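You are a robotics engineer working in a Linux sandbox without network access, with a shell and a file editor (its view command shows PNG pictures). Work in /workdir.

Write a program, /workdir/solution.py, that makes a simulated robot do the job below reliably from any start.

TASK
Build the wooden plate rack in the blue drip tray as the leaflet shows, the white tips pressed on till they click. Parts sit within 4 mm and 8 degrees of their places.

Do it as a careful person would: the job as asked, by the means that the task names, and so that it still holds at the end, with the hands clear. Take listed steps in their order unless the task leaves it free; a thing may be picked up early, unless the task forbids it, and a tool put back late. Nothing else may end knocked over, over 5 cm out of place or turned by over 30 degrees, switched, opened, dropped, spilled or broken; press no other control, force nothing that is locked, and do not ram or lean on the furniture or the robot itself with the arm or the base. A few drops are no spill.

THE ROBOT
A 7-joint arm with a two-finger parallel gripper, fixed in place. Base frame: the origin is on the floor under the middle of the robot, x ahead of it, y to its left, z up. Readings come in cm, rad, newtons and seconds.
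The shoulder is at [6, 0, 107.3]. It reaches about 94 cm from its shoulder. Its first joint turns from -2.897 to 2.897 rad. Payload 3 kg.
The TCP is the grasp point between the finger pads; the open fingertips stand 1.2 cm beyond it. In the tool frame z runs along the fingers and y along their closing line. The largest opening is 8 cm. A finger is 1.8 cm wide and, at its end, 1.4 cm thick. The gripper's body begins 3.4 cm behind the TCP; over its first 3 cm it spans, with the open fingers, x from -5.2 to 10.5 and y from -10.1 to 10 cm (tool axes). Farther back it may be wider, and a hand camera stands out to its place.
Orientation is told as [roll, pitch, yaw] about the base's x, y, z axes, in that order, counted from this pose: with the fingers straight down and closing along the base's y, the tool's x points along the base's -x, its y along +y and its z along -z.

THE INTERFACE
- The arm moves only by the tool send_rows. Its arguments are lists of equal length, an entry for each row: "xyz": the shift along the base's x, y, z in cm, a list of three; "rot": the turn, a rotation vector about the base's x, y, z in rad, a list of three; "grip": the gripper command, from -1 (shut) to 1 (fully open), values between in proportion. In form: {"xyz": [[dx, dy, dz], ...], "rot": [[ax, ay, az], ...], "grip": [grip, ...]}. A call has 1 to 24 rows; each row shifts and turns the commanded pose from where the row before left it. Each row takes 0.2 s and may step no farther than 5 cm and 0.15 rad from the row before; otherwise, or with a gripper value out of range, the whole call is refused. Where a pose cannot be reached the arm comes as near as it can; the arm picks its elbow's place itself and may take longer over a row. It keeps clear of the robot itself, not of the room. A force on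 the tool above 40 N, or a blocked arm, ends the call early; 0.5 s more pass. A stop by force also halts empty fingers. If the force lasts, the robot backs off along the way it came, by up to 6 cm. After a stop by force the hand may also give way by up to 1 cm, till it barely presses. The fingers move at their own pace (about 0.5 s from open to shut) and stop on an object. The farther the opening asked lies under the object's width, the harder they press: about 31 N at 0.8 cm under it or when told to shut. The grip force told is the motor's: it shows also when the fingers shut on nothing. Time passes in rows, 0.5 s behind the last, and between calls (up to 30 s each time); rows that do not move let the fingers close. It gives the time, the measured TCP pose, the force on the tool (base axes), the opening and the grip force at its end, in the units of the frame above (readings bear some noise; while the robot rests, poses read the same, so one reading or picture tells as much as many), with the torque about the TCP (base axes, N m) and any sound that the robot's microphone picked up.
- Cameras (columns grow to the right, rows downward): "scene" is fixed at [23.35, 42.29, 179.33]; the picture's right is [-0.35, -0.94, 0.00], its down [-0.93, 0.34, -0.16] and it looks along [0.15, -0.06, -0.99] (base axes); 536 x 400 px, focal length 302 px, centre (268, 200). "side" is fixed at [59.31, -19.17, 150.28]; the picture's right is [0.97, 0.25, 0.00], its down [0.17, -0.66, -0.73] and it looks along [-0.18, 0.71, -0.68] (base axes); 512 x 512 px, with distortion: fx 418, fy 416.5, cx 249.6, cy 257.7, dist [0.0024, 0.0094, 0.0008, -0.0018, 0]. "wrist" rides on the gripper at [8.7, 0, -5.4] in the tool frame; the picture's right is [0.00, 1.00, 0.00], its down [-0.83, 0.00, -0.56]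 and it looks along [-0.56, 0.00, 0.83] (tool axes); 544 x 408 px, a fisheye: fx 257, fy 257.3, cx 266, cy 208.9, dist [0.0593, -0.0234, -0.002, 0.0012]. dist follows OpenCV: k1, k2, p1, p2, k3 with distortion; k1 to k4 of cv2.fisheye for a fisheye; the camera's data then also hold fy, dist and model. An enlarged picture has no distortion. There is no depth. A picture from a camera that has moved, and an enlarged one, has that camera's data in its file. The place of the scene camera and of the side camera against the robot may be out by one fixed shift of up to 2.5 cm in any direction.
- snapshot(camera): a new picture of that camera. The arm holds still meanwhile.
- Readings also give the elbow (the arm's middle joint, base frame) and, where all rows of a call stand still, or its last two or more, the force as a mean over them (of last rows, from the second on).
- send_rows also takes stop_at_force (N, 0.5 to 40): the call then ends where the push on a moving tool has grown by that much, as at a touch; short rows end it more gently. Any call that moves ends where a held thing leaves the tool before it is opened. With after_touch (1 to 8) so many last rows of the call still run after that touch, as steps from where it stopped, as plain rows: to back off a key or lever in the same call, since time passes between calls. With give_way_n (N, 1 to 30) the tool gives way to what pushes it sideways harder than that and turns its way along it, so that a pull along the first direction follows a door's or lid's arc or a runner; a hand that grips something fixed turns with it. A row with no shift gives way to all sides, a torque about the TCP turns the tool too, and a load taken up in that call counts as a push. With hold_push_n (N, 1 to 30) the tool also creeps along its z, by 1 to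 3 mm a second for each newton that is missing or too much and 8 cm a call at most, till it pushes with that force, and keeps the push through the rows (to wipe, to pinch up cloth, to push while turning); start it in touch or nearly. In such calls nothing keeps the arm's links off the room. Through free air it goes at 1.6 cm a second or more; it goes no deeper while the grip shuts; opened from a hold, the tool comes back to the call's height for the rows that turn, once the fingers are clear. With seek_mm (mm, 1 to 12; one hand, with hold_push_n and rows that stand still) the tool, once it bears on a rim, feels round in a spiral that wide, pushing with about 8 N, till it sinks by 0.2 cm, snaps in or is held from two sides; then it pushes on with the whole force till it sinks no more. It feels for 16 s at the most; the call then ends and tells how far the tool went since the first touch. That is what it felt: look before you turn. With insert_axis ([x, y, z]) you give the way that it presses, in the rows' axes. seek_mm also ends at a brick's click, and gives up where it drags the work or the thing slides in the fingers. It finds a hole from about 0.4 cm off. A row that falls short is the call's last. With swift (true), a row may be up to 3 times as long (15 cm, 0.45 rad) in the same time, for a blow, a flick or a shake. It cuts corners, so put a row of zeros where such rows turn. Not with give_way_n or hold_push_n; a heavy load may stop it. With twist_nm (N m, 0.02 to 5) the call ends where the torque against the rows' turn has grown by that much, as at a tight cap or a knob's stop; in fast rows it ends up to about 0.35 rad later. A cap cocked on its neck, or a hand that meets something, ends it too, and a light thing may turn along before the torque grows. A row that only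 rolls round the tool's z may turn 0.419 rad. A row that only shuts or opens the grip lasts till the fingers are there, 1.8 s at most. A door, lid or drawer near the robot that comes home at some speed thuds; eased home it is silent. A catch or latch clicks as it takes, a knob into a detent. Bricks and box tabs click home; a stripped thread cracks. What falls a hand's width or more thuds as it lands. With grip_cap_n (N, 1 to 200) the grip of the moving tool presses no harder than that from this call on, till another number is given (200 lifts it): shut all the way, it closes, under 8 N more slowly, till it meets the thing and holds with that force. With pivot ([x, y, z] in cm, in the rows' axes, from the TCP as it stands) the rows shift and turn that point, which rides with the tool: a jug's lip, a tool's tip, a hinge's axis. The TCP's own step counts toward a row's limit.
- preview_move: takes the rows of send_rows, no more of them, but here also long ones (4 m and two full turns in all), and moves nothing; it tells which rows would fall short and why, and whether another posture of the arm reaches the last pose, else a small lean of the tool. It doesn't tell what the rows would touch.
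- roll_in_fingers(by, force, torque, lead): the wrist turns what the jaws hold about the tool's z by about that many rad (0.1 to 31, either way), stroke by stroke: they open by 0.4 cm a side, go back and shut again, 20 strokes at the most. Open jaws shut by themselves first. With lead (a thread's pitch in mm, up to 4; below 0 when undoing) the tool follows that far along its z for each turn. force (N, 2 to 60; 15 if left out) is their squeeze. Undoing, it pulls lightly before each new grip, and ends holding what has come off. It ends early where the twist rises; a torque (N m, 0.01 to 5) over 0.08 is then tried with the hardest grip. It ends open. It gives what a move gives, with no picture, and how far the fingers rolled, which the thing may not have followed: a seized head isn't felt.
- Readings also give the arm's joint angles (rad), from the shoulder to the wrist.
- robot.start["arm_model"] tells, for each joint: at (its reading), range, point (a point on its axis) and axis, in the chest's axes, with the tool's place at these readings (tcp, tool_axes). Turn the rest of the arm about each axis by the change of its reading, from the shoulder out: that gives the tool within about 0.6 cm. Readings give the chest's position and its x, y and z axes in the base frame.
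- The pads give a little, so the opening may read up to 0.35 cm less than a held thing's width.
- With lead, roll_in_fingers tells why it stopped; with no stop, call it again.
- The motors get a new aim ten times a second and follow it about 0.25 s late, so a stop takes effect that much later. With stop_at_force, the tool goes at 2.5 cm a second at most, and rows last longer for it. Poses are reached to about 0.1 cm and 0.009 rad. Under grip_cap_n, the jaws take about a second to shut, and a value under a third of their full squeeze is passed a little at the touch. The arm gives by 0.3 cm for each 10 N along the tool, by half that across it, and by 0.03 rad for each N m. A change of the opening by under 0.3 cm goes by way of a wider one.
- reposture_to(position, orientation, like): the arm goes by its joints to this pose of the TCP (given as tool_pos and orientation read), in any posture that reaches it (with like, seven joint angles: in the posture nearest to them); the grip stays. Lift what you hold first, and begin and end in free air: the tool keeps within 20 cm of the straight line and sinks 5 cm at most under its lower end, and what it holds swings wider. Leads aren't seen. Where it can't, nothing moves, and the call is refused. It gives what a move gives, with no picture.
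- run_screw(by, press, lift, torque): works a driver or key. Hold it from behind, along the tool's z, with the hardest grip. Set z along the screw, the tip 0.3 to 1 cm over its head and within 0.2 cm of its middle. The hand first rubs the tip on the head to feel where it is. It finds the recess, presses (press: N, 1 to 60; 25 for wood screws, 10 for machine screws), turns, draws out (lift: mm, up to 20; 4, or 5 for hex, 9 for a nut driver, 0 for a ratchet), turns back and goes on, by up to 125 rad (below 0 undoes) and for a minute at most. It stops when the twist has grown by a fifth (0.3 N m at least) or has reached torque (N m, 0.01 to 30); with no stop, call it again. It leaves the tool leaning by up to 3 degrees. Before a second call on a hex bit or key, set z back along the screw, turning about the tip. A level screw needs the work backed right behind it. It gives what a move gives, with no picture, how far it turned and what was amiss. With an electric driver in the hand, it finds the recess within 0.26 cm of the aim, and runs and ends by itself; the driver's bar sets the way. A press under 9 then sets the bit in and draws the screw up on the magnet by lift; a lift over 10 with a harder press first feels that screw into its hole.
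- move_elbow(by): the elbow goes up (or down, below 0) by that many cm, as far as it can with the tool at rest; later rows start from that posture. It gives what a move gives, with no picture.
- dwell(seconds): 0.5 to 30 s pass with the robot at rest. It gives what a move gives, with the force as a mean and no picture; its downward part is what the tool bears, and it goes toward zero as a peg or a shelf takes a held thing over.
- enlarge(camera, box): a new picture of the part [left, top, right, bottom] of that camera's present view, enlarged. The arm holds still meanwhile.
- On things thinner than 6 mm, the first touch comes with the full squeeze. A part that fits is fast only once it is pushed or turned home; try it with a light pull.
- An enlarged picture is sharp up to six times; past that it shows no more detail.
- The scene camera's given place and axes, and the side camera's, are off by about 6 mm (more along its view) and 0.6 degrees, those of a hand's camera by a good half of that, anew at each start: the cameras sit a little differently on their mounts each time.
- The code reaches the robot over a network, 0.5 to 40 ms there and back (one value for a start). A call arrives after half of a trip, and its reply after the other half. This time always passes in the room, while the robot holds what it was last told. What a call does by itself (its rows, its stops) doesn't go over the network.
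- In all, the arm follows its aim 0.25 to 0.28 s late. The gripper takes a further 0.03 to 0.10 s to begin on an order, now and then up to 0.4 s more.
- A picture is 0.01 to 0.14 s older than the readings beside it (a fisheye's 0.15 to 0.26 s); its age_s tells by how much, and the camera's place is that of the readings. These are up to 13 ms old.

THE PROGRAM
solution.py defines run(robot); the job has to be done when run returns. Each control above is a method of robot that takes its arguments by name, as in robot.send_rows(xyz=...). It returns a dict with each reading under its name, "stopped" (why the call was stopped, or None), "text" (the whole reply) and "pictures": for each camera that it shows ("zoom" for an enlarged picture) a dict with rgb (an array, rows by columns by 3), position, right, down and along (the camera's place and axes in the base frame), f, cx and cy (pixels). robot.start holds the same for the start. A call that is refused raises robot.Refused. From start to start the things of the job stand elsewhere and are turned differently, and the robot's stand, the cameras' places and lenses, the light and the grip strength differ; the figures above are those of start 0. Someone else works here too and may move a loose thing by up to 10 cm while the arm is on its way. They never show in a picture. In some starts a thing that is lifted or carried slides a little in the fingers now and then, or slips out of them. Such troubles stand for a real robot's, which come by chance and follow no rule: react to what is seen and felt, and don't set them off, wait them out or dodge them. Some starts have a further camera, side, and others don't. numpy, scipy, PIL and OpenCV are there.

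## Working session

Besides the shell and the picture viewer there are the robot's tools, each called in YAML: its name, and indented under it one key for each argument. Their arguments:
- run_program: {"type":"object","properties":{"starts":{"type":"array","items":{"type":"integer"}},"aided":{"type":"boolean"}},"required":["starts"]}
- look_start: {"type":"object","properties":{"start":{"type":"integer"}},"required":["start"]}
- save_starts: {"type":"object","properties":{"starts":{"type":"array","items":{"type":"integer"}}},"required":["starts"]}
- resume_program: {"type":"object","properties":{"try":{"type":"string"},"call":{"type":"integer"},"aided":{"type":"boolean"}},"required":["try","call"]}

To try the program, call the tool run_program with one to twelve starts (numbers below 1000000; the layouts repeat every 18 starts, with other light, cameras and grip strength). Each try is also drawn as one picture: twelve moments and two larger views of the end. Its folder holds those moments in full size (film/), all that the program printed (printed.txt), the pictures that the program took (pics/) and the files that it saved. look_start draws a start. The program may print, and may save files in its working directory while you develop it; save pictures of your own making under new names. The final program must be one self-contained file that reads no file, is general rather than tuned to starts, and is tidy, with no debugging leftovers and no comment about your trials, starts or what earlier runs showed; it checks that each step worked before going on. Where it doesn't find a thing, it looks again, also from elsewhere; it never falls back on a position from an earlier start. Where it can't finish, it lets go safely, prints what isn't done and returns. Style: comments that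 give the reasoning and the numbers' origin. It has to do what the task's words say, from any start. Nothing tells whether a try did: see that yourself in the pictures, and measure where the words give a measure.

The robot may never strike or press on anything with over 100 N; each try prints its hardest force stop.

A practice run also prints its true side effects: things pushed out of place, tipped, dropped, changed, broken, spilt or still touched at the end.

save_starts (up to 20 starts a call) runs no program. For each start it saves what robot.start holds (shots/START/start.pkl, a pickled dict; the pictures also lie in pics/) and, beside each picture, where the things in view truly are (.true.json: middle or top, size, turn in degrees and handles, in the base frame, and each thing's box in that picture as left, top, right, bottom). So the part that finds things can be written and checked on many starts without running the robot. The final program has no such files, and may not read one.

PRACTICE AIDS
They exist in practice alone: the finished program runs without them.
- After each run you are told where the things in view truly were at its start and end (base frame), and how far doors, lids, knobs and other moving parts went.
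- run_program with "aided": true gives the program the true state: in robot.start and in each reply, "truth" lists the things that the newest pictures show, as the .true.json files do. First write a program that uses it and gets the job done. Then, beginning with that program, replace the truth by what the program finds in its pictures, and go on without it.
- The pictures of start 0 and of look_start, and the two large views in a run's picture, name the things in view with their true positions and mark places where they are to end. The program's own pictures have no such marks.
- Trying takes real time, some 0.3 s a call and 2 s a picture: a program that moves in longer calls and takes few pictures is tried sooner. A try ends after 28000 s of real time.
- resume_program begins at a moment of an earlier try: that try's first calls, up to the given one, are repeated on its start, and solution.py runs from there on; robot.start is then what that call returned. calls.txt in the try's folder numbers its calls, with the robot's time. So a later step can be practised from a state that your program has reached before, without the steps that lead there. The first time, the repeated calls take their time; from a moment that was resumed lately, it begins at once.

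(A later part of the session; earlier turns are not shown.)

```bash
cd /workdir && cat src/a_head.py src/b_shapes.py src/c_arm.py
```

```text
"""Builds the wooden plate rack in its drip tray, in the leaflet's order.

  1 tray   2 feet between the tray's ribs, pins away from the ring   3 rails onto the pins
  4 five dowels into the back rail   5 five into the front rail   6 dark pegs into the feet
  7 white tips onto the pegs   8 cutlery cup into the ring

The fits leave about 1 mm, but the hand camera may sit 4 mm off on its mount. So the program
first calibrates that camera on the parts, and then measures each part, its seat in the fingers
and its place by fitting edge models to enlarged pictures. Lengths are in cm, angles in rad.
"""
import contextlib
import functools
import itertools

import cv2
import numpy as np
from scipy.ndimage import gaussian_filter1d
from scipy.spatial.transform import Rotation

UP = np.array([0.0, 0.0, 1.0])


class Trouble(Exception):
    """A step did not work; the caller looks again and retries, or gives up."""


class GivenUp(Exception):
    """A step has failed in all its tries."""


class Cramped(Trouble):
    """The hand has no room, or no reach, for a step."""


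class Lost(Trouble):
    """A part has left the fingers, or is not where it should be."""

    def __init__(self, part, how):
        super().__init__(f"the {part.kind} {how}")
        self.part = part


# ---------------------------------------------------------------------------------------------
# Poses

def rot(vector):
    return Rotation.from_rotvec(vector).as_matrix()


def rotvec(matrix):
    return Rotation.from_matrix(matrix).as_rotvec()


def wrap(angle):
    return (angle + np.pi) % (2 * np.pi) - np.pi


def unit(v):
    return v / np.maximum(np.linalg.norm(v, axis=-1, keepdims=True), 1e-9)


class Pose:
    """A place p and the axes R (as columns) of a frame."""

    def __init__(self, p=(0, 0, 0), R=None):
        self.p = np.array(p, float)
        self.R = np.eye(3) if R is None else np.array(R, float)

    def __call__(self, points):
        return np.asarray(points, float) @ self.R.T + self.p

    def __mul__(self, other):
        R = self.R @ other.R
        return Pose(self(other.p), 1.5 * R - 0.5 * R @ R.T @ R)  # keeps rounding from growing

    def local(self, points):
        return (np.asarray(points, float) - self.p) @ self.R

    def inv(self):
        return Pose(-self.p @ self.R, self.R.T)

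    def shifted(self, by):
        return Pose(self.p + by, self.R)

    def raised(self, by):
        return self.shifted(UP * by)

    def nudged(self, step):
        """Shifted by step[:3] and turned about its origin by step[3:], both in its own axes."""
        return self * Pose(step[:3], rot(step[3:]))

    @property
    def yaw(self):
        return np.arctan2(self.R[1, 0], self.R[0, 0])


def flat(x, y, z, yaw=0.0):
    return Pose((x, y, z), rot(UP * yaw))


FINGERS_DOWN = np.diag([-1.0, 1.0, -1.0])  # the tool's axes at orientation [0, 0, 0]


def hand_pose(p, yaw, tilt=0.0, roll=0.0):
    """The tool at p. It tilts about its closing line; a tilt over 0 lifts the camera's side."""
    return Pose(p, Rotation.from_euler("xyz", [roll, tilt, yaw]).as_matrix() @ FINGERS_DOWN)


def hand_angles(pose):
    """The yaw, tilt and roll of hand_pose."""
    return Rotation.from_matrix(pose.R @ FINGERS_DOWN).as_euler("xyz")[::-1]


# ---------------------------------------------------------------------------------------------
# The parts' shapes, measured in calibrated close-ups. Each frame has its origin under the
# middle of the upright part; the tray's y points away from its ring.

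TRAY_FLOOR, TRAY_WALL = 0.4, 1.6
RING_Y, RING_R, RING_TOP = -5.8, 3.3, 1.2
FOOT_X, FOOT_H, PIN_H = 12.5, 2.4, 1.6
FOOT_HOLE_Y, FRONT_PIN_Y, BACK_PIN_Y = -6.5, 0.5, 7.5
RAIL_H = 2.0
DOWEL_XS = (-9.0, -4.5, 0.0, 4.5, 9.0)
DOWEL_H, PEG_H, SPIGOT_H, TIP_H, CUP_H = 8.5, 11.8, 0.9, 1.87, 9.0
RAIL_HOLE, FOOT_HOLE = 1.72, 1.9  # the holes' depths
STAND_H, STAND_FLOOR = 2.7, 0.6
STAND_HOLES = [(x, y) for y in (-5.0, 0.0, 5.0) for x in (-2.5, 2.5)]
LEAFLET_LEAN = np.radians(32)

# Where in each kind of thing a rod can stand.
HOLES = {
    "stand": [(x, y, STAND_FLOOR) for x, y in STAND_HOLES],
    "rail": [(x, 0, RAIL_H - RAIL_HOLE) for x in DOWEL_XS],
    "foot": [(0, FOOT_HOLE_Y, FOOT_H - FOOT_HOLE)],
}
SHOULDER = (0, 0, PEG_H - SPIGOT_H)  # where a tip sits on a peg


def box(x0, x1, y0, y1, z0, z1):
    """A solid: its middle, its half sizes, and whether it is round about z."""
    low, high = np.array([x0, y0, z0], float), np.array([x1, y1, z1], float)
    return (low + high) / 2, np.abs(high - low) / 2, False


def rod(x, y, r, z0, z1):
    return box(x - r, x + r, y - r, y + r, z0, z1)[:2] + (True,)


SOLIDS = {
    "tray": [box(-15.3, 15.3, -10.3, 10.3, 0, TRAY_FLOOR)]
    + [box(s * 15.0, s * 15.3, -10.3, 10.3, 0, TRAY_WALL) for s in (-1, 1)]
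    + [box(-15.3, 15.3, s * 10.0, s * 10.3, 0, TRAY_WALL) for s in (-1, 1)]
    + [box(s * x, s * (x + 0.35), -8, 8, 0, 0.8) for s in (-1, 1) for x in (11.05, 13.6)],
    "ring": [rod(0, 0, RING_R, TRAY_FLOOR, RING_TOP)],
    "foot": [box(-1, 1, -9.85, 9.85, 0, FOOT_H)]
    + [rod(0, y, 0.4, FOOT_H, FOOT_H + PIN_H) for y in (FRONT_PIN_Y, BACK_PIN_Y)],
    "rail": [box(-14.3, 14.3, -1.1, 1.1, 0, RAIL_H)],
    "dowel": [rod(0, 0, 0.49, 0, DOWEL_H)],
    "peg": [rod(0, 0, 0.49, 0, PEG_H - SPIGOT_H), rod(0, 0, 0.34, PEG_H - SPIGOT_H, PEG_H)],
    "tip": [rod(0, 0, 0.8, 0, 1.45)],  # and a cone on that
    "cup": [rod(0, 0, 2.8, 0, CUP_H)],
    "stand": [box(-4.2, 4.2, -6.8, 6.8, 0, STAND_H)],
    "leaflet": [box(-21.3, 21.3, 0, 0.3, 0, 30.5)],
}

# Circles that show besides the solids' outlines: (x, y, z, radius). A bore begins 0.13 inside
# a face, where its countersink ends. Those with z under 0.5 show from below, the others from above.
CIRCLES = {
    "rail": [(x, 0, RAIL_H - 0.13, 0.515) for x in DOWEL_XS]
    + [(x, 0, z, 0.445) for x in (-FOOT_X, FOOT_X) for z in (RAIL_H - 0.13, 0.13)],
    "foot": [(0, FOOT_HOLE_Y, FOOT_H - 0.13, 0.52)],
    "stand": [(x, y, STAND_H, 0.655) for x, y in STAND_HOLES],
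    "cup": [(0, 0, CUP_H, 2.8), (0, 0, CUP_H, 2.49)],
    "ring": [(0, 0, RING_TOP, RING_R), (0, 0, RING_TOP, 2.97)],
    "tip": [(0, 0, TIP_H, 0.49)],
    "dowel": [(0, 0, DOWEL_H, 0.37)],
    "peg": [(0, 0, PEG_H, 0.24)],
}


def hand_solids(opening):
    """The gripper in the tool frame, from the data sheet and from side views of it."""
    w = opening / 2
    fingers = [b for s in (-1, 1) for b in (
        box(-0.9, 0.9, s * w, s * (w + 1.4), -0.7, 1.2),
        box(-1.0, 1.0, s * (w + 0.4), s * (w + 2.1), -1.6, -0.7),
        box(-1.1, 1.1, s * (w + 0.4), s * (w + 2.7), -3.4, -1.6))]
    body = [box(-2.2, 2.2, -10.2, 10.2, -6, -3.4), box(-3.2, 3.2, -10.4, 10.4, -11, -6),
            box(-5.3, -2.2, -4.5, 4.5, -8.5, -4.3),   # the box on its back
            box(7.9, 11.5, -1.5, 1.5, -8.5, -4.7),    # the camera
            box(3.2, 8.5, -0.7, 0.7, -10, -6.5),      # and its bracket
            box(-5, 5, -5, 5, -27, -11)]              # the wrist
    return fingers, body


def line_edge(a, b, gap=0.5):
    """Points along an edge, with its direction at each."""
    a, b = np.array(a, float), np.array(b, float)
    n = max(int(np.linalg.norm(b - a) / gap), 8)
    share = (np.arange(n) + 1.0) / (n + 1)
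    return a + share[:, None] * (b - a), np.tile(unit(b - a), (n, 1))


def arc_edge(x, y, z, r, middle=0.0, span=np.pi):
    n = int(np.clip(8 * span * np.sqrt(r / 0.5), 12, 48))
    a = middle + span * (2 * (np.arange(n) + 0.5) / n - 1)
    return (np.stack([x + r * np.cos(a), y + r * np.sin(a), z + 0 * a], 1),
            np.stack([-np.sin(a), np.cos(a), 0 * a], 1))


def box_edges(middle, half, eye):
    """The edges of the faces that are turned to the eye."""
    edges = []
    for i in range(3):
        j, k = (i + 1) % 3, (i + 2) % 3
        for sj, sk in itertools.product((-1, 1), repeat=2):
            if sj * (eye - middle)[j] > half[j] or sk * (eye - middle)[k] > half[k]:
                at, along = middle.copy(), np.eye(3)[i] * half[i]
                at[j] += sj * half[j]
                at[k] += sk * half[k]
                edges.append(line_edge(at - along, at + along))
    return edges


def rod_edges(middle, half, eye, chamfer):
    """A rod's outline: two flanks and an arc at each end. chamfer is (bottom, top)."""
    (x, y, z), r = middle, half[0]
    ends = (z - half[2] + chamfer[0], z + half[2] - chamfer[1])
    toward = np.arctan2(eye[1] - y, eye[0] - x)
    spread = np.arccos(min(r / max(np.hypot(eye[0] - x, eye[1] - y), 1e-6), 1.0))
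    edges = [line_edge(*[(x + r * np.cos(a), y + r * np.sin(a), e) for e in ends], gap=0.25)
             for a in (toward - spread, toward + spread) if spread > 0]
    for end, sign, cut in zip(ends, (-1, 1), chamfer):
        faces_eye = sign * (eye[2] - end) > 0
        side = (toward + np.pi, np.pi - spread) if faces_eye else (toward, spread)
        # Seen flatter than 45 degrees, the chamfer's inner rim makes the outline.
        grazing = abs(eye[2] - end) < np.hypot(eye[0] - x, eye[1] - y)
        if grazing:
            edges.append(arc_edge(x, y, end + sign * cut, r - cut, side[0], side[1] * 0.6))
        elif side[1] > 0:
            edges.append(arc_edge(x, y, end, r, side[0], side[1] * 0.9))
    return edges


def tray_edges(eye):
    """The tray's outline: the rounded rim of a far wall, the rounded foot of a near one."""
    edges = []
    for turn, reach, run in ((0, 15.31, 9.3), (1, 10.3, 14.3), (2, 15.31, 9.3), (3, 10.3, 14.3)):
        R = rot(UP * turn * np.pi / 2)
        out, z = (reach, 1.47) if eye @ R[:, 0] < reach else (reach - 0.17, 0.18)
        edges.append(line_edge(R @ (out, -run, z), R @ (out, run, z)))
    return edges


RODS, BARS = ("dowel", "peg"), ("foot", "rail")
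ROLLERS = (*RODS, "cup")  # these come to lie when they fall
ROUND = (*ROLLERS, "tip", "ring")
CHAMFERS = {"dowel": (0.19, 0.15), "peg": (0.19, 0.1), "foot": (0.0, 0.12), "tip": (0.08, 0.0), "cup": (0.2, 0.0)}


@functools.lru_cache(None)
def surface(kind):
    """Points on the kind's solids, near enough together that no finger passes between them."""
    gap, points = 0.7 if kind == "leaflet" else 0.4, []
    for middle, half, is_round in SOLIDS[kind]:
        grid = np.stack(np.meshgrid(*[np.linspace(-1, 1, int(2 * h / gap) + 2) for h in half]), -1).reshape(-1, 3)
        grid = grid[np.abs(grid).max(1) == 1]
        if is_round:
            grid[:, :2] = unit(grid[:, :2]) * np.abs(grid[:, :2]).max(1, keepdims=True)
        points.append(middle + half * grid[grid[:, 2] > -1])
    return np.vstack(points + [arc_edge(*circle)[0] for circle in CIRCLES["tip"] if kind == "tip"])


def distance_to(points, solid):
    """How far the nearest of the points is from a box; below 0 inside it."""
    if not len(points):
        return np.inf
    x, y, z = (np.abs(points - solid[0]) - solid[1]).T
    outside = np.sqrt(np.maximum(x, 0) ** 2 + np.maximum(y, 0) ** 2 + np.maximum(z, 0) ** 2)
    return (outside + np.minimum(np.maximum(np.maximum(x, y), z), 0)).min()


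def corners_of(solids):
    signs = np.array(list(itertools.product((-1, 1), repeat=3)))
    return np.vstack([middle + signs * half for middle, half, _ in solids])


@functools.lru_cache(None)
def rolled(kind, quarters):
    """The pose of a part that has rolled over by so many quarter turns, in a level frame under its middle."""
    middle, half, _ = SOLIDS[kind][0]
    turn = rot(np.eye(3)[half[:2].argmax()] * quarters * np.pi / 2)
    return Pose(UP * (np.abs(turn[2]) @ half), turn) * Pose(-middle)


def quarters_of(kind, pose):
    """By how many quarter turns a part at this pose has rolled over: 0 if it is upright."""
    if kind not in BARS:
        return int(pose.R[2, 2] < 0.8)
    return max(range(4), key=lambda quarters: pose.R[2] @ rolled(kind, quarters).R[2])


class Thing:
    """A part or an obstacle, with the pose at which it was last seen."""

    def __init__(self, kind, pose, home=None):
        self.kind, self.pose, self.solids = kind, pose, SOLIDS[kind]
        corners = corners_of(self.solids)
        self.middle = (corners.min(0) + corners.max(0)) / 2
        self.size = np.linalg.norm(corners - self.middle, axis=1).max()
        self.home, self.riders = None, []  # what it stands in or on, and what stands in or on it
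        self.settle_on(home)

    @property
    def quarters(self):
        return quarters_of(self.kind, self.pose)

    @property
    def centre(self):
        return self.pose(self.solids[0][0])

    def settle_on(self, home):
        if self.home:
            self.home.riders.remove(self)
        self.home = home
        if home:
            home.riders.append(self)

    def family(self):
        return [self] + [t for rider in self.riders for t in rider.family()]

    def move_to(self, pose):
        change = pose * self.pose.inv()
        for thing in self.family():
            thing.pose = change * thing.pose

    def points(self):
        return self.pose(surface(self.kind))

    def edges(self, eye):
        """Points and directions, in the thing's frame, of the edges that show from eye."""
        if self.kind == "tray":
            edges = tray_edges(eye)
        elif self.kind == "leaflet":
            edges = [line_edge((-21.3, 0, 0), (21.3, 0, 0))] + [line_edge((x, 0, 0), (x, 0, 15)) for x in (-21.3, 21.3)]
        else:
            edges = [arc_edge(*c) for c in CIRCLES.get(self.kind, []) if (eye[2] > c[2]) == (c[2] > 0.5)]
            bottom, top = CHAMFERS.get(self.kind, (0, 0))
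            for k, (middle, half, is_round) in enumerate(self.solids):
                # Pins and spigots rise from the first solid without a chamfer.
                edges += (rod_edges(middle, half, eye, (bottom * (k == 0), top)) if is_round
                          else box_edges(middle, half, eye))
        return np.vstack([e[0] for e in edges]), np.vstack([e[1] for e in edges])

    def corners(self):
        return self.pose(corners_of(self.solids))

    def gone_from(self, pose):
        """How far its corners are from where they were at that pose."""
        return np.linalg.norm(self.corners() - pose(corners_of(self.solids)), axis=1).max()

    def may_hide(self, eye, points):
        """A quick test with a ball round the thing."""
        way = unit(points - eye)
        to_middle = self.pose(self.middle) - eye
        return (np.linalg.norm(np.cross(way, to_middle), axis=1) < self.size + 0.1).any()


def blocked(eye, points, solid, margin):
    """Which of the sight lines from eye to points pass through a solid grown by margin."""
    middle, half, is_round = solid
    start, way, half = eye - middle, (points - eye).T, half + margin
    way = np.where(np.abs(way) < 1e-9, 1e-9, way)
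    enter, leave = 0.0, 1.0
    if is_round:
        a, b = way[0] ** 2 + way[1] ** 2, start[:2] @ way[:2]
        root = np.sqrt(np.maximum(b * b - a * (start[:2] @ start[:2] - half[0] ** 2), 0))
        enter, leave = np.maximum((-b - root) / a, 0), np.minimum((-b + root) / a, 1)
    for i in (2,) if is_round else (0, 1, 2):
        t0, t1 = (-half[i] - start[i]) / way[i], (half[i] - start[i]) / way[i]
        enter, leave = np.maximum(enter, np.minimum(t0, t1)), np.minimum(leave, np.maximum(t0, t1))
    return enter < leave


# ---------------------------------------------------------------------------------------------
# The arm

class Arm:
    """Absolute moves on top of the robot's relative rows."""

    def __init__(self, robot):
        self.robot = robot
        self.held = self.seat = None  # the part in the fingers, and its pose in the tool frame
        self.sounds = ""
        self.read(robot.start)
        self.opening = self.width
        model = robot.start["arm_model"]
        points = np.array(model["point"], float)
        self.shoulder = points[0] + robot.start["chest position"]
        self.upper_arm, self.forearm = np.linalg.norm(points[3] - points[1]), np.linalg.norm(points[5] - points[3])
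        wrist = (points[5] - model["tcp"]) @ np.array(model["tool_axes"]).T
        self.wrist_back, self.wrist_aside = -wrist[2], np.hypot(wrist[0], wrist[1])
        low, high = model["range"][6]  # the last joint reads (bearing from the shoulder - yaw)
        self.yaw_range = (-high, -low)
        # The sixth joint's reading falls as the hand bends outward.
        self.most_bend = self.bend(self.pose) + robot.start["joint angles"][5] - model["range"][5][0]

    def read(self, reply):
        self.reply = reply
        roll, tilt, yaw = reply["orientation"]
        self.pose = hand_pose(reply["tool_pos"], yaw, tilt, roll)
        self.width = reply["width"]
        self.sounds += str(reply.get("heard", ""))
        self.hold(self.held, self.seat)
        return reply

    def hold(self, part, seat=None):
        self.held, self.seat = part, seat
        if part:
            part.move_to(self.pose * seat)

    def bearing(self, p):
        return np.arctan2(p[1] - self.shoulder[1], p[0] - self.shoulder[0])

    def radius(self, p):
        return np.hypot(*(p - self.shoulder)[:2])

    def outward(self, p):
        return unit((p - self.shoulder) * (1, 1, 0))

    def twist(self, pose):
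        """The hand's yaw against its bearing, counted within the last joint's range."""
        middle = np.mean(self.yaw_range)
        return middle + wrap(hand_angles(pose)[0] - self.bearing(pose.p) - middle)

    def slack(self, pose):
        """How far the arm is from full stretch at this pose; below 0 it is out of reach."""
        q = pose.p - self.wrist_back * pose.R[:, 2] - self.shoulder
        along = q @ pose.R[:, 2]
        across = np.sqrt(max(q @ q - along ** 2, 0))
        return self.upper_arm + self.forearm - np.hypot(along, across - self.wrist_aside)

    def bend(self, pose):
        """By how much more than the forearm the hand points outward, with the elbow up."""
        out, z = self.outward(pose.p), pose.R[:, 2]
        lean = np.arctan2(z @ out, -z[2])
        q = pose.p - self.wrist_back * z - self.wrist_aside * (np.cos(lean) * out + np.sin(lean) * UP) - self.shoulder
        d = np.linalg.norm(q)
        at_wrist = np.arccos(min((self.forearm ** 2 + d ** 2 - self.upper_arm ** 2) / (2 * self.forearm * d), 1))
        return lean - np.arctan2(q @ out, -q[2]) + at_wrist

    def wrist_allows(self, pose, margin):
        """True if the last two joints stay this far from their ends."""
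        low, high = self.yaw_range
        return low + margin <= self.twist(pose) <= high - margin and self.bend(pose) <= self.most_bend - margin / 2

    def forearm_gap(self, pose, points):
        """How far the nearest point is from the forearm's end, which comes low as the hand leans outward.

        That end is round about the sixth joint, with a radius of 5.3, and reaches from 6 right of the
        arm's middle to 13 left of it. Even at full stretch the forearm falls by about 0.6 rad.
        """
        z, ahead = pose.R[:, 2], unit(self.outward(pose.p) - np.tan(0.6) * UP)
        left = unit(np.cross(ahead, z))
        joint = pose.p - self.wrist_back * z - self.wrist_aside * np.cross(z, left)
        frame = Pose(joint, np.stack([ahead, left, np.cross(ahead, left)], 1))
        x, y, z = frame.local(points[points[:, 2] > joint[2] - 8]).T
        return np.maximum(np.hypot(np.maximum(x, 0), z) - 5.3, np.abs(y - 3.5) - 9.5).min(initial=np.inf)

    def send(self, rows, **options):
        """Runs rows of (shift, turn), 24 to a call. True unless the robot stopped early."""
        grip = float(np.clip(self.opening / 4 - 1, -1, 1))
        for first in range(0, len(rows), 24):
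            batch = rows[first:first + 24]
            self.read(self.robot.send_rows(xyz=[[float(v) for v in r[0]] for r in batch],
                                           rot=[[float(v) for v in r[1]] for r in batch],
                                           grip=[grip] * len(batch), **options))
            if self.held and self.width < 0.4:  # the thinnest thing held, a pin, reads 0.7
                part, self.held = self.held, None
                raise Lost(part, "has slipped out of the fingers")
            if self.reply["stopped"]:
                return False
        return True

    def route(self, a, b, step=3.5):
        """Poses from a to b on a straight line; the yaw goes the way that the last joint allows."""
        angles = [hand_angles(a), hand_angles(b)]
        bearing = self.bearing(a.p)
        angles[0][0] = bearing + self.twist(a)
        angles[1][0] = bearing + wrap(self.bearing(b.p) - bearing) + self.twist(b)
        turn = angles[1] - angles[0]
        n = int(max(np.ceil(np.linalg.norm(b.p - a.p) / step), np.ceil(np.abs(turn).sum() / 0.145), 1))
        return [hand_pose(a.p + (b.p - a.p) * k / n, *(angles[0] + turn * k / n)) for k in range(1, n + 1)]

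    def detour(self, start, end, is_clear):
        """Stops from start to end: straight, or nearer the shoulder if reach or is_clear demand it."""
        for inset in (0, 6, 12, 20):
            inner = [p.shifted(-inset * self.outward(p.p)) for p in (start, end) if inset]
            stops = [start, *inner, end]
            way = [p for a, b in zip(stops, stops[1:]) for p in self.route(a, b)]
            if all(self.slack(p) > 0.3 and is_clear(p) for p in way[:-1]):
                break
        return stops

    def move(self, *goals, step=3.5, rest=0, **options):
        """Goes through the goals, then rests for so many rows."""
        poses = [self.pose]
        for goal in goals:
            poses += self.route(poses[-1], goal, step)
        rows = [(b.p - a.p, rotvec(b.R @ a.R.T)) for a, b in zip(poses, poses[1:])]
        return self.send(rows + [(np.zeros(3), np.zeros(3))] * rest, **options)

    def trim(self, goal, within=0.04):
        """Takes out what the joints' friction leaves of a move (about 0.1 cm and 0.01 rad)."""
        for _ in range(2):
            miss, turn = goal.p - self.pose.p, rotvec(goal.R @ self.pose.R.T)
            if np.linalg.norm(miss[:2]) <= within and abs(miss[2]) <= 0.15 and np.linalg.norm(turn) <= 0.008:
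                break
            if not self.move(goal, rest=1):
                return False
        return True

    def grip(self, opening):
        self.opening = opening
        return self.send([(np.zeros(3), np.zeros(3))] * 2)

    def slacken(self):
        """Eases the squeeze to under 10 N. Let go from the full squeeze, a top-heavy peg may tip in its hole."""
        self.grip(self.width - 0.1)
```

```bash
cd /workdir && cat src/h_eyes.py
```

```text
# ---------------------------------------------------------------------------------------------
# What is where

# The share of a model's edge points that lie on an edge is 0.4 to 0.9 where the thing is, and
# under 0.25 on other things. A find's merit is that share times its pattern's likeness.
MATCH = 0.33
MERIT = dict.fromkeys(PATTERNS, 0.2) | {"cup": 0.15, "tray": 0.12, "tip": 0.1}
LOOSE = ("stand", "rail", "foot", "cup", "tip")
# For a fallen part: each pattern that it may show, with the quarter turns that it may then have made.
RESTS = {"foot": {"foot": (0, 1, 2, 3)}, "rail": {"rail": (0, 1, 2, 3)}, "dowel": {"dowel": (1,)},
         "peg": {"peg": (1,)}, "tip": {"tip": (0,)}, "cup": {"cup": (0,), "lying cup": (1,)}}


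def matches(thing, share, count):
    """The cup has the bench's colour, so less of its outline shows."""
    return count >= 12 and share >= (0.23 if thing.kind == "cup" else MATCH)


class Scene:
    """The things on the bench, as far as the hand camera has shown them."""

    def __init__(self, robot, arm):
        self.robot, self.arm = robot, arm
        self.mount = Mount(arm.pose, robot.start["pictures"]["wrist"])
        self.things, self.lost = [], []
        self.tray = self.ring = self.bench = None
        self.tray_home = None  # where the tray would stand if the hand had not moved it
        self.surveys = 0

    def all(self, *kinds):
        return [t for t in self.things if t.kind in kinds]

    def snapshot(self):
        picture = self.robot.snapshot(camera="wrist")["pictures"]["wrist"]
        return View(picture, self.mount, self.arm.pose.p, self.arm.width)

    def enlarge(self, points):
        """An enlarged picture of the square round these points."""
        whole = self.robot.start["pictures"]["wrist"]
        size = np.array(whole["rgb"].shape[1::-1])
        pixels = np.clip(to_pixels(whole, (self.arm.pose * self.mount.true).local(points)), 0, size)
        half = np.clip(np.ptp(pixels, axis=0).max() / 2, 45, size[1] / 2)
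        middle = np.clip((pixels.min(0) + pixels.max(0)) / 2, half, size - half)
        corners = [int(v) for v in (*(middle - half), *(middle + half))]
        picture = self.robot.enlarge(camera="wrist", box=corners)["pictures"]["zoom"]
        return View(picture, self.mount, self.arm.pose.p, self.arm.width)

    def station(self, target, height, tilt=0.3, twist=0.0):
        """The hand's pose from which the camera, this high over the target, looks at it."""
        pose = hand_pose((0, 0, 0), self.arm.bearing(target) + twist, tilt)
        camera = pose * self.mount.true
        pose = pose.shifted(target + camera.R[:, 2] * height / camera.R[2, 2] - camera.p)
        while (self.arm.slack(pose) < 3 or not self.clears_leaflet(pose)) and self.arm.radius(pose.p) > 40:
            pose = pose.shifted(-self.arm.outward(pose.p))
        return pose

    def clears_leaflet(self, hand):
        """The leaflet is the one thing that is too tall to pass over."""
        arm = self.arm
        solids = sum(hand_solids(arm.opening), [])
        if arm.held:
            load = arm.seat(corners_of(arm.held.solids))
            solids.append(box(*np.stack([load.min(0), load.max(0)], 1).ravel()))
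        return all(distance_to(hand.local(t.points()[::3]), solid) > 1.0
                   for t in self.all("leaflet") for solid in solids)

    def fly(self, goal, by_way_of=None):
        """Goes to rest at a pose that is high over all things, as the present one or by_way_of is."""
        arm = self.arm
        stops = arm.detour(by_way_of or arm.pose, goal, self.clears_leaflet)
        # The arm follows 0.25 s late and so cuts corners: it is to be clear before it turns off.
        stops = [by_way_of] + stops if by_way_of else stops[1:]
        if not arm.move(*stops, rest=3):
            raise Trouble(f"the arm was stopped on its way ({arm.reply['stopped']})")

    def view_from(self, pose):
        self.fly(pose)
        return self.snapshot()

    def sight_tray(self):
        """The tray's rough pose: from the first pictures, else by looking round."""
        arm, pictures = self.arm, self.robot.start["pictures"]
        # As a first guess, the bench is some 30 cm under the hand.
        level = flat(*arm.shoulder[:2], arm.pose.p[2] - 31)
        views = [View(pictures["wrist"], self.mount, arm.pose.p, arm.width), View(pictures["scene"])]
        sightings = sorted(filter(None, (rough_tray(v, level, 110) for v in views)), key=lambda s: -s[0])
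        aims = [s[1].p for s in sightings] + [
            (level * flat(0, 0, 0, arm.bearing(arm.pose.p) + turn))((70, 0, 0)) for turn in (0, -0.7, -1.4, 0.7)]
        for aim in aims:
            view = self.view_from(self.station(aim, 42))
            seen = rough_tray(view, flat(*aim), 50)
            if seen and seen[0] > 0.3:
                if np.linalg.norm(seen[1].p - aim) > 8:
                    view = self.view_from(self.station(seen[1].p, 42))
                    seen = rough_tray(view, flat(*seen[1].p), 40) or seen
                pose = seen[1]
                return view, pose * flat(0, 0, 0, np.pi * (pose.R[:, 1] @ arm.outward(pose.p) < 0))
        raise Trouble("the tray is not to be seen")

    def fit_tray(self, rough, views):
        """Fits the tray, and roughly the camera's mount, to views from all round."""
        # The sight lines to the tray's middle meet at about its true height.
        across, aims, turns = [0.01 * np.eye(3)], [0.01 * (rough.p + UP)], [0.0]
        for view in views:
            seen = rough_tray(view, flat(*rough.p), 30)
            if seen and seen[0] > 0.4:
                way = unit(seen[1].p + UP - view.camera.p)
                across.append(np.eye(3) - np.outer(way, way))
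                aims.append(across[-1] @ view.camera.p)
                turns.append(wrap(2 * (seen[1].yaw - rough.yaw)) / 2)
        start = flat(*np.linalg.solve(sum(across), sum(aims)) - UP, rough.yaw + np.median(turns))
        results = []
        for rise in (0.0, -1.5, 1.5, -3.0, 3.0):
            tray, self.mount.true = Thing("tray", start.raised(rise)), self.mount.told
            for mount, widths in ((None, (1.2, 0.9, 0.6)), (self.mount, (0.6, 0.4)), (self.mount, (0.25, 0.15, 0.08))):
                share = fit([Freedom([tray], tray.pose, (1, 1, 1, 0, 0, 0.05))], views, [], mount, widths)[tray][0]
            results.append((share, tray, self.mount.true))
        share, tray, self.mount.true = max(results, key=lambda result: result[0])
        note("tray", [(r[0], r[1].pose.p[2]) for r in results], self.mount.error())
        if share < 0.5:
            raise Trouble("the tray's outline does not fit")
        return tray

    def survey(self):
        """Finds the bench's height, calibrates the camera and finds all parts."""
        self.mount.true, self.mount.doubt = self.mount.told, 0.45
        first, rough = self.sight_tray()
        aside = (0, 4, -4)[self.surveys % 3]  # after a failed survey it looks from elsewhere
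        self.surveys += 1
        views = [first] + [self.view_from(self.station(rough((x, aside - 2, 0)), 38)) for x in (-28, 28)]
        views += [self.view_from(self.station(rough((aside, -12, 1)), 30, tilt, twist))
                  for twist, tilt in ((-1.5, 0.45), (1.5, 0.45), (3.0, 0.1))]
        tray = self.tray = self.fit_tray(rough, views)
        self.mount.doubt = 0.2
        rings = [Thing("ring", tray.pose * flat(0, 0, 0, turn) * flat(0, RING_Y, 0)) for turn in (0, np.pi)]
        shares = [locate(on_bench(ring, 0.05, 0), views, [tray])[0] for ring in rings]
        tray.pose = tray.pose * flat(0, 0, 0, np.pi * np.argmax(shares))
        self.ring = Thing("ring", tray.pose * flat(0, RING_Y, 0), tray)
        self.things, self.bench = [tray, self.ring], Bench(tray, views)

        for kind in ("leaflet", "stand", "stand", "rail", "rail", "foot", "foot", "cup"):
            self.add(kind, views)
        self.calibrate()
        for thing, shift in itertools.product(self.all("tray", "leaflet", *LOOSE), (0.6, 0.15)):
            self.measure(thing, views, shift)
        self.fill_stands(views)
        for foot in self.all("foot"):
            scan_along(foot, views, self.things)
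        self.bench.map(views, self.things)
        self.tray_home = tray.pose.p
        for _ in range(2):
            self.add("tip", views)

    def add(self, kind, views):
        """Finds one more thing of a kind; if need be in further pictures, which join the views."""
        refuted = []
        for x, y in ((None, None), (-32, 10), (32, 10), (-22, -18), (22, -18), (0, 5)):
            if x is not None:
                views.append(self.view_from(self.station(self.tray.pose((x, y, 0)), 36, 0.15)))
            for _ in range(3):
                thing, merit = find(kind, self.bench, views, self.things + refuted)
                note("find", kind, merit)
                if merit < MERIT[kind]:
                    break
                if kind != "tip" or self.confirm(thing):
                    return self.things.append(thing)
                refuted.append(thing)
        if kind != "leaflet":
            raise Trouble(f"a {kind} is not to be seen")

    def confirm(self, thing):
        """Measures a small thing in a close-up. False if it is something else."""
        self.fly(self.station(thing.pose.p, 28, 0.25))
        view = self.enlarge(thing.pose([(x, y, 1) for x in (-2.5, 2.5) for y in (-2.5, 2.5)]))
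        share, count = self.measure(thing, [view], 0.3)
        note("confirm", thing.kind, thing.pose.p, share, count)
        return share > 0.48 and count >= 12

    def calibrate(self):
        """Fits the camera's mount to close-ups of a rail's holes, taken from four sides."""
        rails = self.all("rail")
        aim = min((r.pose.p for r in rails), key=lambda p: np.linalg.norm(p - self.tray.pose.p))
        near = aim + [(x, y, 2) for x in (-10, 10) for y in (-10, 10)]
        views = []
        for twist, tilt in ((3.0, 0.1), (1.5, 0.45), (0.0, 0.0), (-1.5, 0.45)):
            self.fly(self.station(aim, 27, tilt, twist))
            views.append(self.enlarge(near))
        level = Freedom(rails + [self.tray], self.tray.pose, (0, 0, 0.5, 0, 0, 0))
        each = [on_bench(t, 0.5, 0.03) for t in rails] + [on_bench(self.tray, 0.5, 0.03, [self.ring])]
        scores = fit([level] + each, views, self.things, self.mount, (0.2, 0.12, 0.08, 0.04, 0.03, 0.03))
        if max(scores[rail][0] for rail in rails) < 0.45:
            raise Trouble("the hand camera's calibration does not fit")
        self.bench.top = self.tray.pose.p[2]
        for thing in self.things:
            thing.pose = thing.pose.raised(self.bench.top - thing.pose.p[2])
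        self.bench.chart.frame.p[2] = self.bench.top

    def fill_stands(self, views):
        """Notes the rods in the stands' holes. The two darkest are the pegs."""
        rods = [Thing("dowel", stand.pose * flat(*hole), stand)
                for stand in self.all("stand") for hole in HOLES["stand"]]
        shades = [brightness_along(rod, views, rods, np.arange(4, 8.2, 0.5))[0] for rod in rods]
        for rank, k in enumerate(np.argsort(shades)):
            self.things.append(Thing("peg" if rank < 2 else "dowel", rods[k].pose, rods[k].home))
            rods[k].settle_on(None)

    def measure(self, thing, views, shift=0.15):
        """Fits a standing thing's pose near where it was. If it does not match, it keeps the old one."""
        old = thing.pose
        # The tray's own outline is soft; its ring and the parts in it have sharper edges.
        # A peg's tip hides its upper end, and so has to show where that is.
        kinds = {"tray": ("ring", "foot", "rail"), "peg": ("tip",)}.get(thing.kind, ())
        helpers = [t for t in thing.family() if t.kind in kinds]
        share, count = locate(on_bench(thing, shift, 0.6 * shift / thing.size, helpers), views, self.things)
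        if not matches(thing, share, count):
            thing.move_to(old)
        return share, count

    def measure_well(self, thing, views):
        """measure, with a wider search too: a narrow one can lock on a shadow beside an edge."""
        near, pose = self.measure(thing, views, 0.1), thing.pose
        wide = self.measure(thing, views, 0.28)
        if wide[0] > near[0] + 0.05 and wide[1] >= 30:
            return wide
        thing.move_to(pose)
        return near

    def measure_lean(self, rod, views):
        """Fits how a rod leans in its hole: by 0.16 rad at most, in a stand."""
        freedom = Freedom(rod.family(), Pose(rod.pose(UP)), (0.05, 0.05, 0, 0.08, 0.08, 0))
        search(freedom, views, self.things)
        return locate(Freedom(rod.family(), freedom.frame, (0.05, 0.05, 0, 0.02, 0.02, 0)), views, self.things)

    def measure_rod(self, rod, views):
        """measure for a rod in a hole. If that matches poorly, it may lean."""
        start = rod.pose
        straight, pose = self.measure(rod, views, 0.1), rod.pose
        if straight[0] < 0.55:
            rod.move_to(start)
            leaning = self.measure_lean(rod, views)
            note("lean", straight[0], leaning, rod.pose.R[:2, 2])
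            if leaning[0] > straight[0] + 0.08 and matches(rod, *leaning):
                return leaning
            rod.move_to(pose)
        return straight

    def follow(self, thing, views):
        """Finds a loose thing anew within 13 cm of where it was. True if it is found."""
        kind, old = thing.kind, thing.pose
        others = [t for t in self.things if t not in thing.family()]
        half = 13 + PATTERNS[kind][3]
        chart = Chart(flat(*old.p[:2], self.bench.top), half, half, 0.4 if kind == "tray" else 0.2)
        best = MERIT[kind], None
        for likeness, pose in candidates(kind, chart, views, self.bench, others, 12):
            if likeness <= best[0] or np.linalg.norm((pose.p - old.p)[:2]) > 13:
                continue
            # The patterns are the same turned half round, so the nearer way is taken.
            thing.move_to(pose * flat(0, 0, 0, np.pi * (pose.R[:, 0] @ old.R[:, 0] < 0)))
            share, count = self.measure(thing, views, 0.6 if kind == "tray" else 0.25)
            if matches(thing, share, count) and likeness * share > best[0]:
                best = likeness * share, thing.pose
        thing.move_to(best[1] or old)
        if thing is self.tray:
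            self.tray_home = self.tray_home + thing.pose.p - old.p
        if best[1] and kind in BARS:
            scan_along(thing, views, self.things)
            self.measure(thing, views)
        return bool(best[1])

    def refresh(self, view):
        """Checks the loose things that the view shows well. Returns those that were moved or are gone."""
        changed = []
        for thing in [t for t in self.all("tray", *LOOSE) if t.home is None and t is not self.arm.held]:
            ray = thing.pose(thing.middle) - view.camera.p
            if thing.quarters or np.linalg.norm(ray) > 42 or not view.shows(thing.corners()).any():
                continue
            old = thing.pose
            share, count = self.measure(thing, [view], 0.1)
            whole = count > 0.55 * len(thing.edges(old.local(view.camera.p))[0])
            if matches(thing, share, count) or not whole:
                thing.move_to(old)  # measuring is left to a look that is aimed at the thing
            else:
                self.follow(thing, [view])
                changed.append(thing)
        return changed

    # ----- lost parts

    def lose(self, part):
        part.settle_on(None)
        self.things.remove(part)
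        self.lost.append(part)

    def free_holes(self, *kinds):
        """Each hole in these kinds of things that holds no rod, as (host, place in the host)."""
        return [(host, hole) for host in self.all(*kinds) for hole in HOLES[host.kind]
                if all(np.linalg.norm(rod.pose.p - host.pose(hole)) > 1 for rod in self.all(*RODS))]

    def resting_poses(self, part, pattern, views, middle):
        """Where a fallen part's pattern shows round a point. Yields (likeness, quarters, is level, pose)."""
        kind, half, sides = part.kind, 16 + PATTERNS[pattern][3], RESTS[part.kind][pattern]
        ends = [flat(0, 0, 0, turn) for turn in ((0, np.pi) if kind == "peg" else (0,))]
        sizes = np.abs(rolled(kind, sides[0]).R @ part.solids[0][1])
        known = [t for t in self.things if kind != "dowel" or t.kind != "stand"]
        # It lies on the bench or on a stand, or has come down with one end on something.
        for rise in (0.0, 0.7, 1.4, 2.1, STAND_H) if any(sides) else (0.0,):
            chart = Chart(flat(*middle[:2], self.bench.top + rise), half, half, 0.2)
            level = rise in (0, STAND_H)
            lean = np.eye(3)[sizes[:2].argmin()] * np.arcsin(rise / sizes.max())
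            for likeness, ground in candidates(pattern, chart, views, self.bench, known, 3 if kind in BARS else 6):
                ground = ground.raised(TRAY_FLOOR * (rise == 0 and self.in_tray(ground.p)))
                for side, end, sign in itertools.product(sides, ends, (0,) if level else (-1, 1)):
                    pose = ground * end * Pose(R=rot(sign * lean)) * rolled(kind, side)
                    if pose(corners_of(part.solids))[:, 2].min() > self.bench.top - 0.5:
                        yield likeness, side, level, pose

    def in_tray(self, point):
        return (np.abs(self.tray.pose.local(point)[:2]) < (15, 10)).all()

    def settle(self, part, views, level):
        """Fits a fallen part closely. A level one may turn out to lean, if that matches clearly better."""
        if part.kind in BARS:
            scan_along(part, views, self.things)
        match, pose = locate(on_bench(part, 0.15, 0.01), views, self.things), part.pose
        if not (part.kind in BARS or part.quarters):
            return match
        axis, turn = pose.R[:, part.solids[0][1].argmax()], 0.4 / part.size
        freedom = Freedom([part], flat(*part.centre, np.arctan2(axis[1], axis[0])), (0.1, 0.2, 0.5, 0, turn, 0))
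        locate(freedom, views, self.things)
        if part.kind in RODS:  # it may bridge two things; wide windows let both of its ends find their height
            freedom = Freedom([part], freedom.frame, (0.4, 0.4, 0.8, 0, 0.2, 0.05))
            fit([freedom], views, self.things, widths=(0.5, 0.3, 0.15, 0.08))
        spread = (0.2, 0.2, 0.2, 0.1 * (part.kind in BARS), turn / 4, turn / 2)
        free = locate(Freedom([part], freedom.frame, spread), views, self.things)
        if free[0] - 0.08 > match[0] - 0.08 * (not level) and part.corners()[:, 2].min() > self.bench.top - 0.25:
            return free[0] - 0.08, free[1]
        part.pose = pose
        return match[0] - 0.08 * (not level), match[1]

    def settle_askew(self, bar, views, starts):
        """Fits a bar that other things prop up, so that it may lean and be rolled by any angle."""
        best = (0.0, 0), bar.pose
        for _ in range(3):
            for start, roll in itertools.product(starts, (0, -0.3, 0.3, -0.6, 0.6)):
                bar.pose = start
                axis = start.R[:, bar.solids[0][1].argmax()]
                frame = flat(*bar.centre, np.arctan2(axis[1], axis[0]))
                bar.pose = frame.nudged((0, 0, 0, roll, 0, 0)) * frame.inv() * start
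                search(Freedom([bar], frame, (0, 0.3, 0.4, 0, 0.5 / bar.size, 0)), views, self.things)
                freedom = Freedom([bar], frame, (0.5, 0.5, 0.5, 0.3, 0.06, 0.04))
                match = fit([freedom], views, self.things, widths=(0.35, 0.25, 0.15, 0.08, 0.04))[bar]
                if match > best[0] and bar.corners()[:, 2].min() > self.bench.top - 0.25:
                    best = match, bar.pose
            bar.pose = best[1]
            note("  askew", best[0], bar.centre, bar.pose.R[2])
            scan_along(bar, views, self.things)
            starts = [bar.pose]
        return best[0][0] - 0.08, best[0][1]

    def guesses(self, part, views, middle):
        """Fits the part in turn to each way in which it may have come to rest. Yields the match and its home."""
        last = part.pose
        if part.kind in RODS:
            seats = self.free_holes(*HOLES)
        else:
            seats = [(peg, SHOULDER) for peg in self.all("peg") if part.kind == "tip" and not peg.riders]
        for host, seat in seats:
            part.pose = host.pose * flat(*seat)
            yield (self.measure_rod if part.kind in RODS else self.measure_well)(part, views), host
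            if host.kind == "stand":  # it may also stand loose beside the hole
                part.pose = host.pose * flat(*seat[:2], STAND_H)
                locate(on_bench(part, 1.2, 0), views, self.things)
                yield locate(on_bench(part, 0.1, 0), views, self.things), host
        best = {}  # for each side that may be up, level and leaning: the merit and the pose
        rests = [self.resting_poses(part, pattern, views, middle) for pattern in RESTS[part.kind]]
        for likeness, side, level, pose in itertools.chain(*rests):
            merit = best.get((side, level), (0.1,))[0]
            if likeness > merit:
                part.pose = pose
                share, _ = locate(on_bench(part, 0.3, 0.25 / part.size), views, self.things)
                if likeness * share > merit:
                    best[side, level] = likeness * share, part.pose
        settled = []
        for (_, level), (merit, part.pose) in best.items():
            if merit > 0.7 * max(merit for merit, _ in best.values()):
                match = self.settle(part, views, level)
                settled.append((match[0], part.pose))
                yield match, self.tray if self.in_tray(part.centre) else None
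        settled.sort(key=lambda result: -result[0])
        if part.kind in BARS and settled and 0.25 < settled[0][0] < 0.58:  # rightly fitted, it matches by more
            starts = [pose for _, pose in settled[:3]] + [last] * views[0].is_enlarged
            yield self.settle_askew(part, views, starts), self.tray if self.in_tray(part.centre) else None

    def seek(self, part, views, middle):
        """Sets a lost part to where these views of the bench round a point show it. True if they do."""
        last, best = part.pose, (5.0, None, None)
        part.settle_on(None)
        # The cup's outline is faint, and a tip is only 12 px wide unless the picture is enlarged.
        even = 0.22 if part.kind == "cup" or part.kind == "tip" and not views[0].is_enlarged else 0.4
        for (share, count), home in self.guesses(part, views, middle):
            note("guess", share, count, part.quarters, part.centre, part.pose.R[2])
            if part.kind == "cup" and part.quarters:  # only its slots tell its ends apart
                ends = [Thing("cup", pose) for pose in (part.pose, end_for_end(part.pose, CUP_H))]
                contrasts = [slot_contrast(end, views) for end in ends]
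                note("slots", contrasts)
                part.pose = ends[np.argmax(contrasts)].pose
                share *= abs(contrasts[0] - contrasts[1]) > 0.08
            # Each edge point that matches speaks for a guess, and each that doesn't against it.
            evidence = (share - even) * count
            if evidence > best[0] and share > even + 0.05 and count >= 40:
                best = evidence, part.pose, home
        part.pose = best[1] or last
        part.settle_on(best[2])
        return bool(best[1])
```

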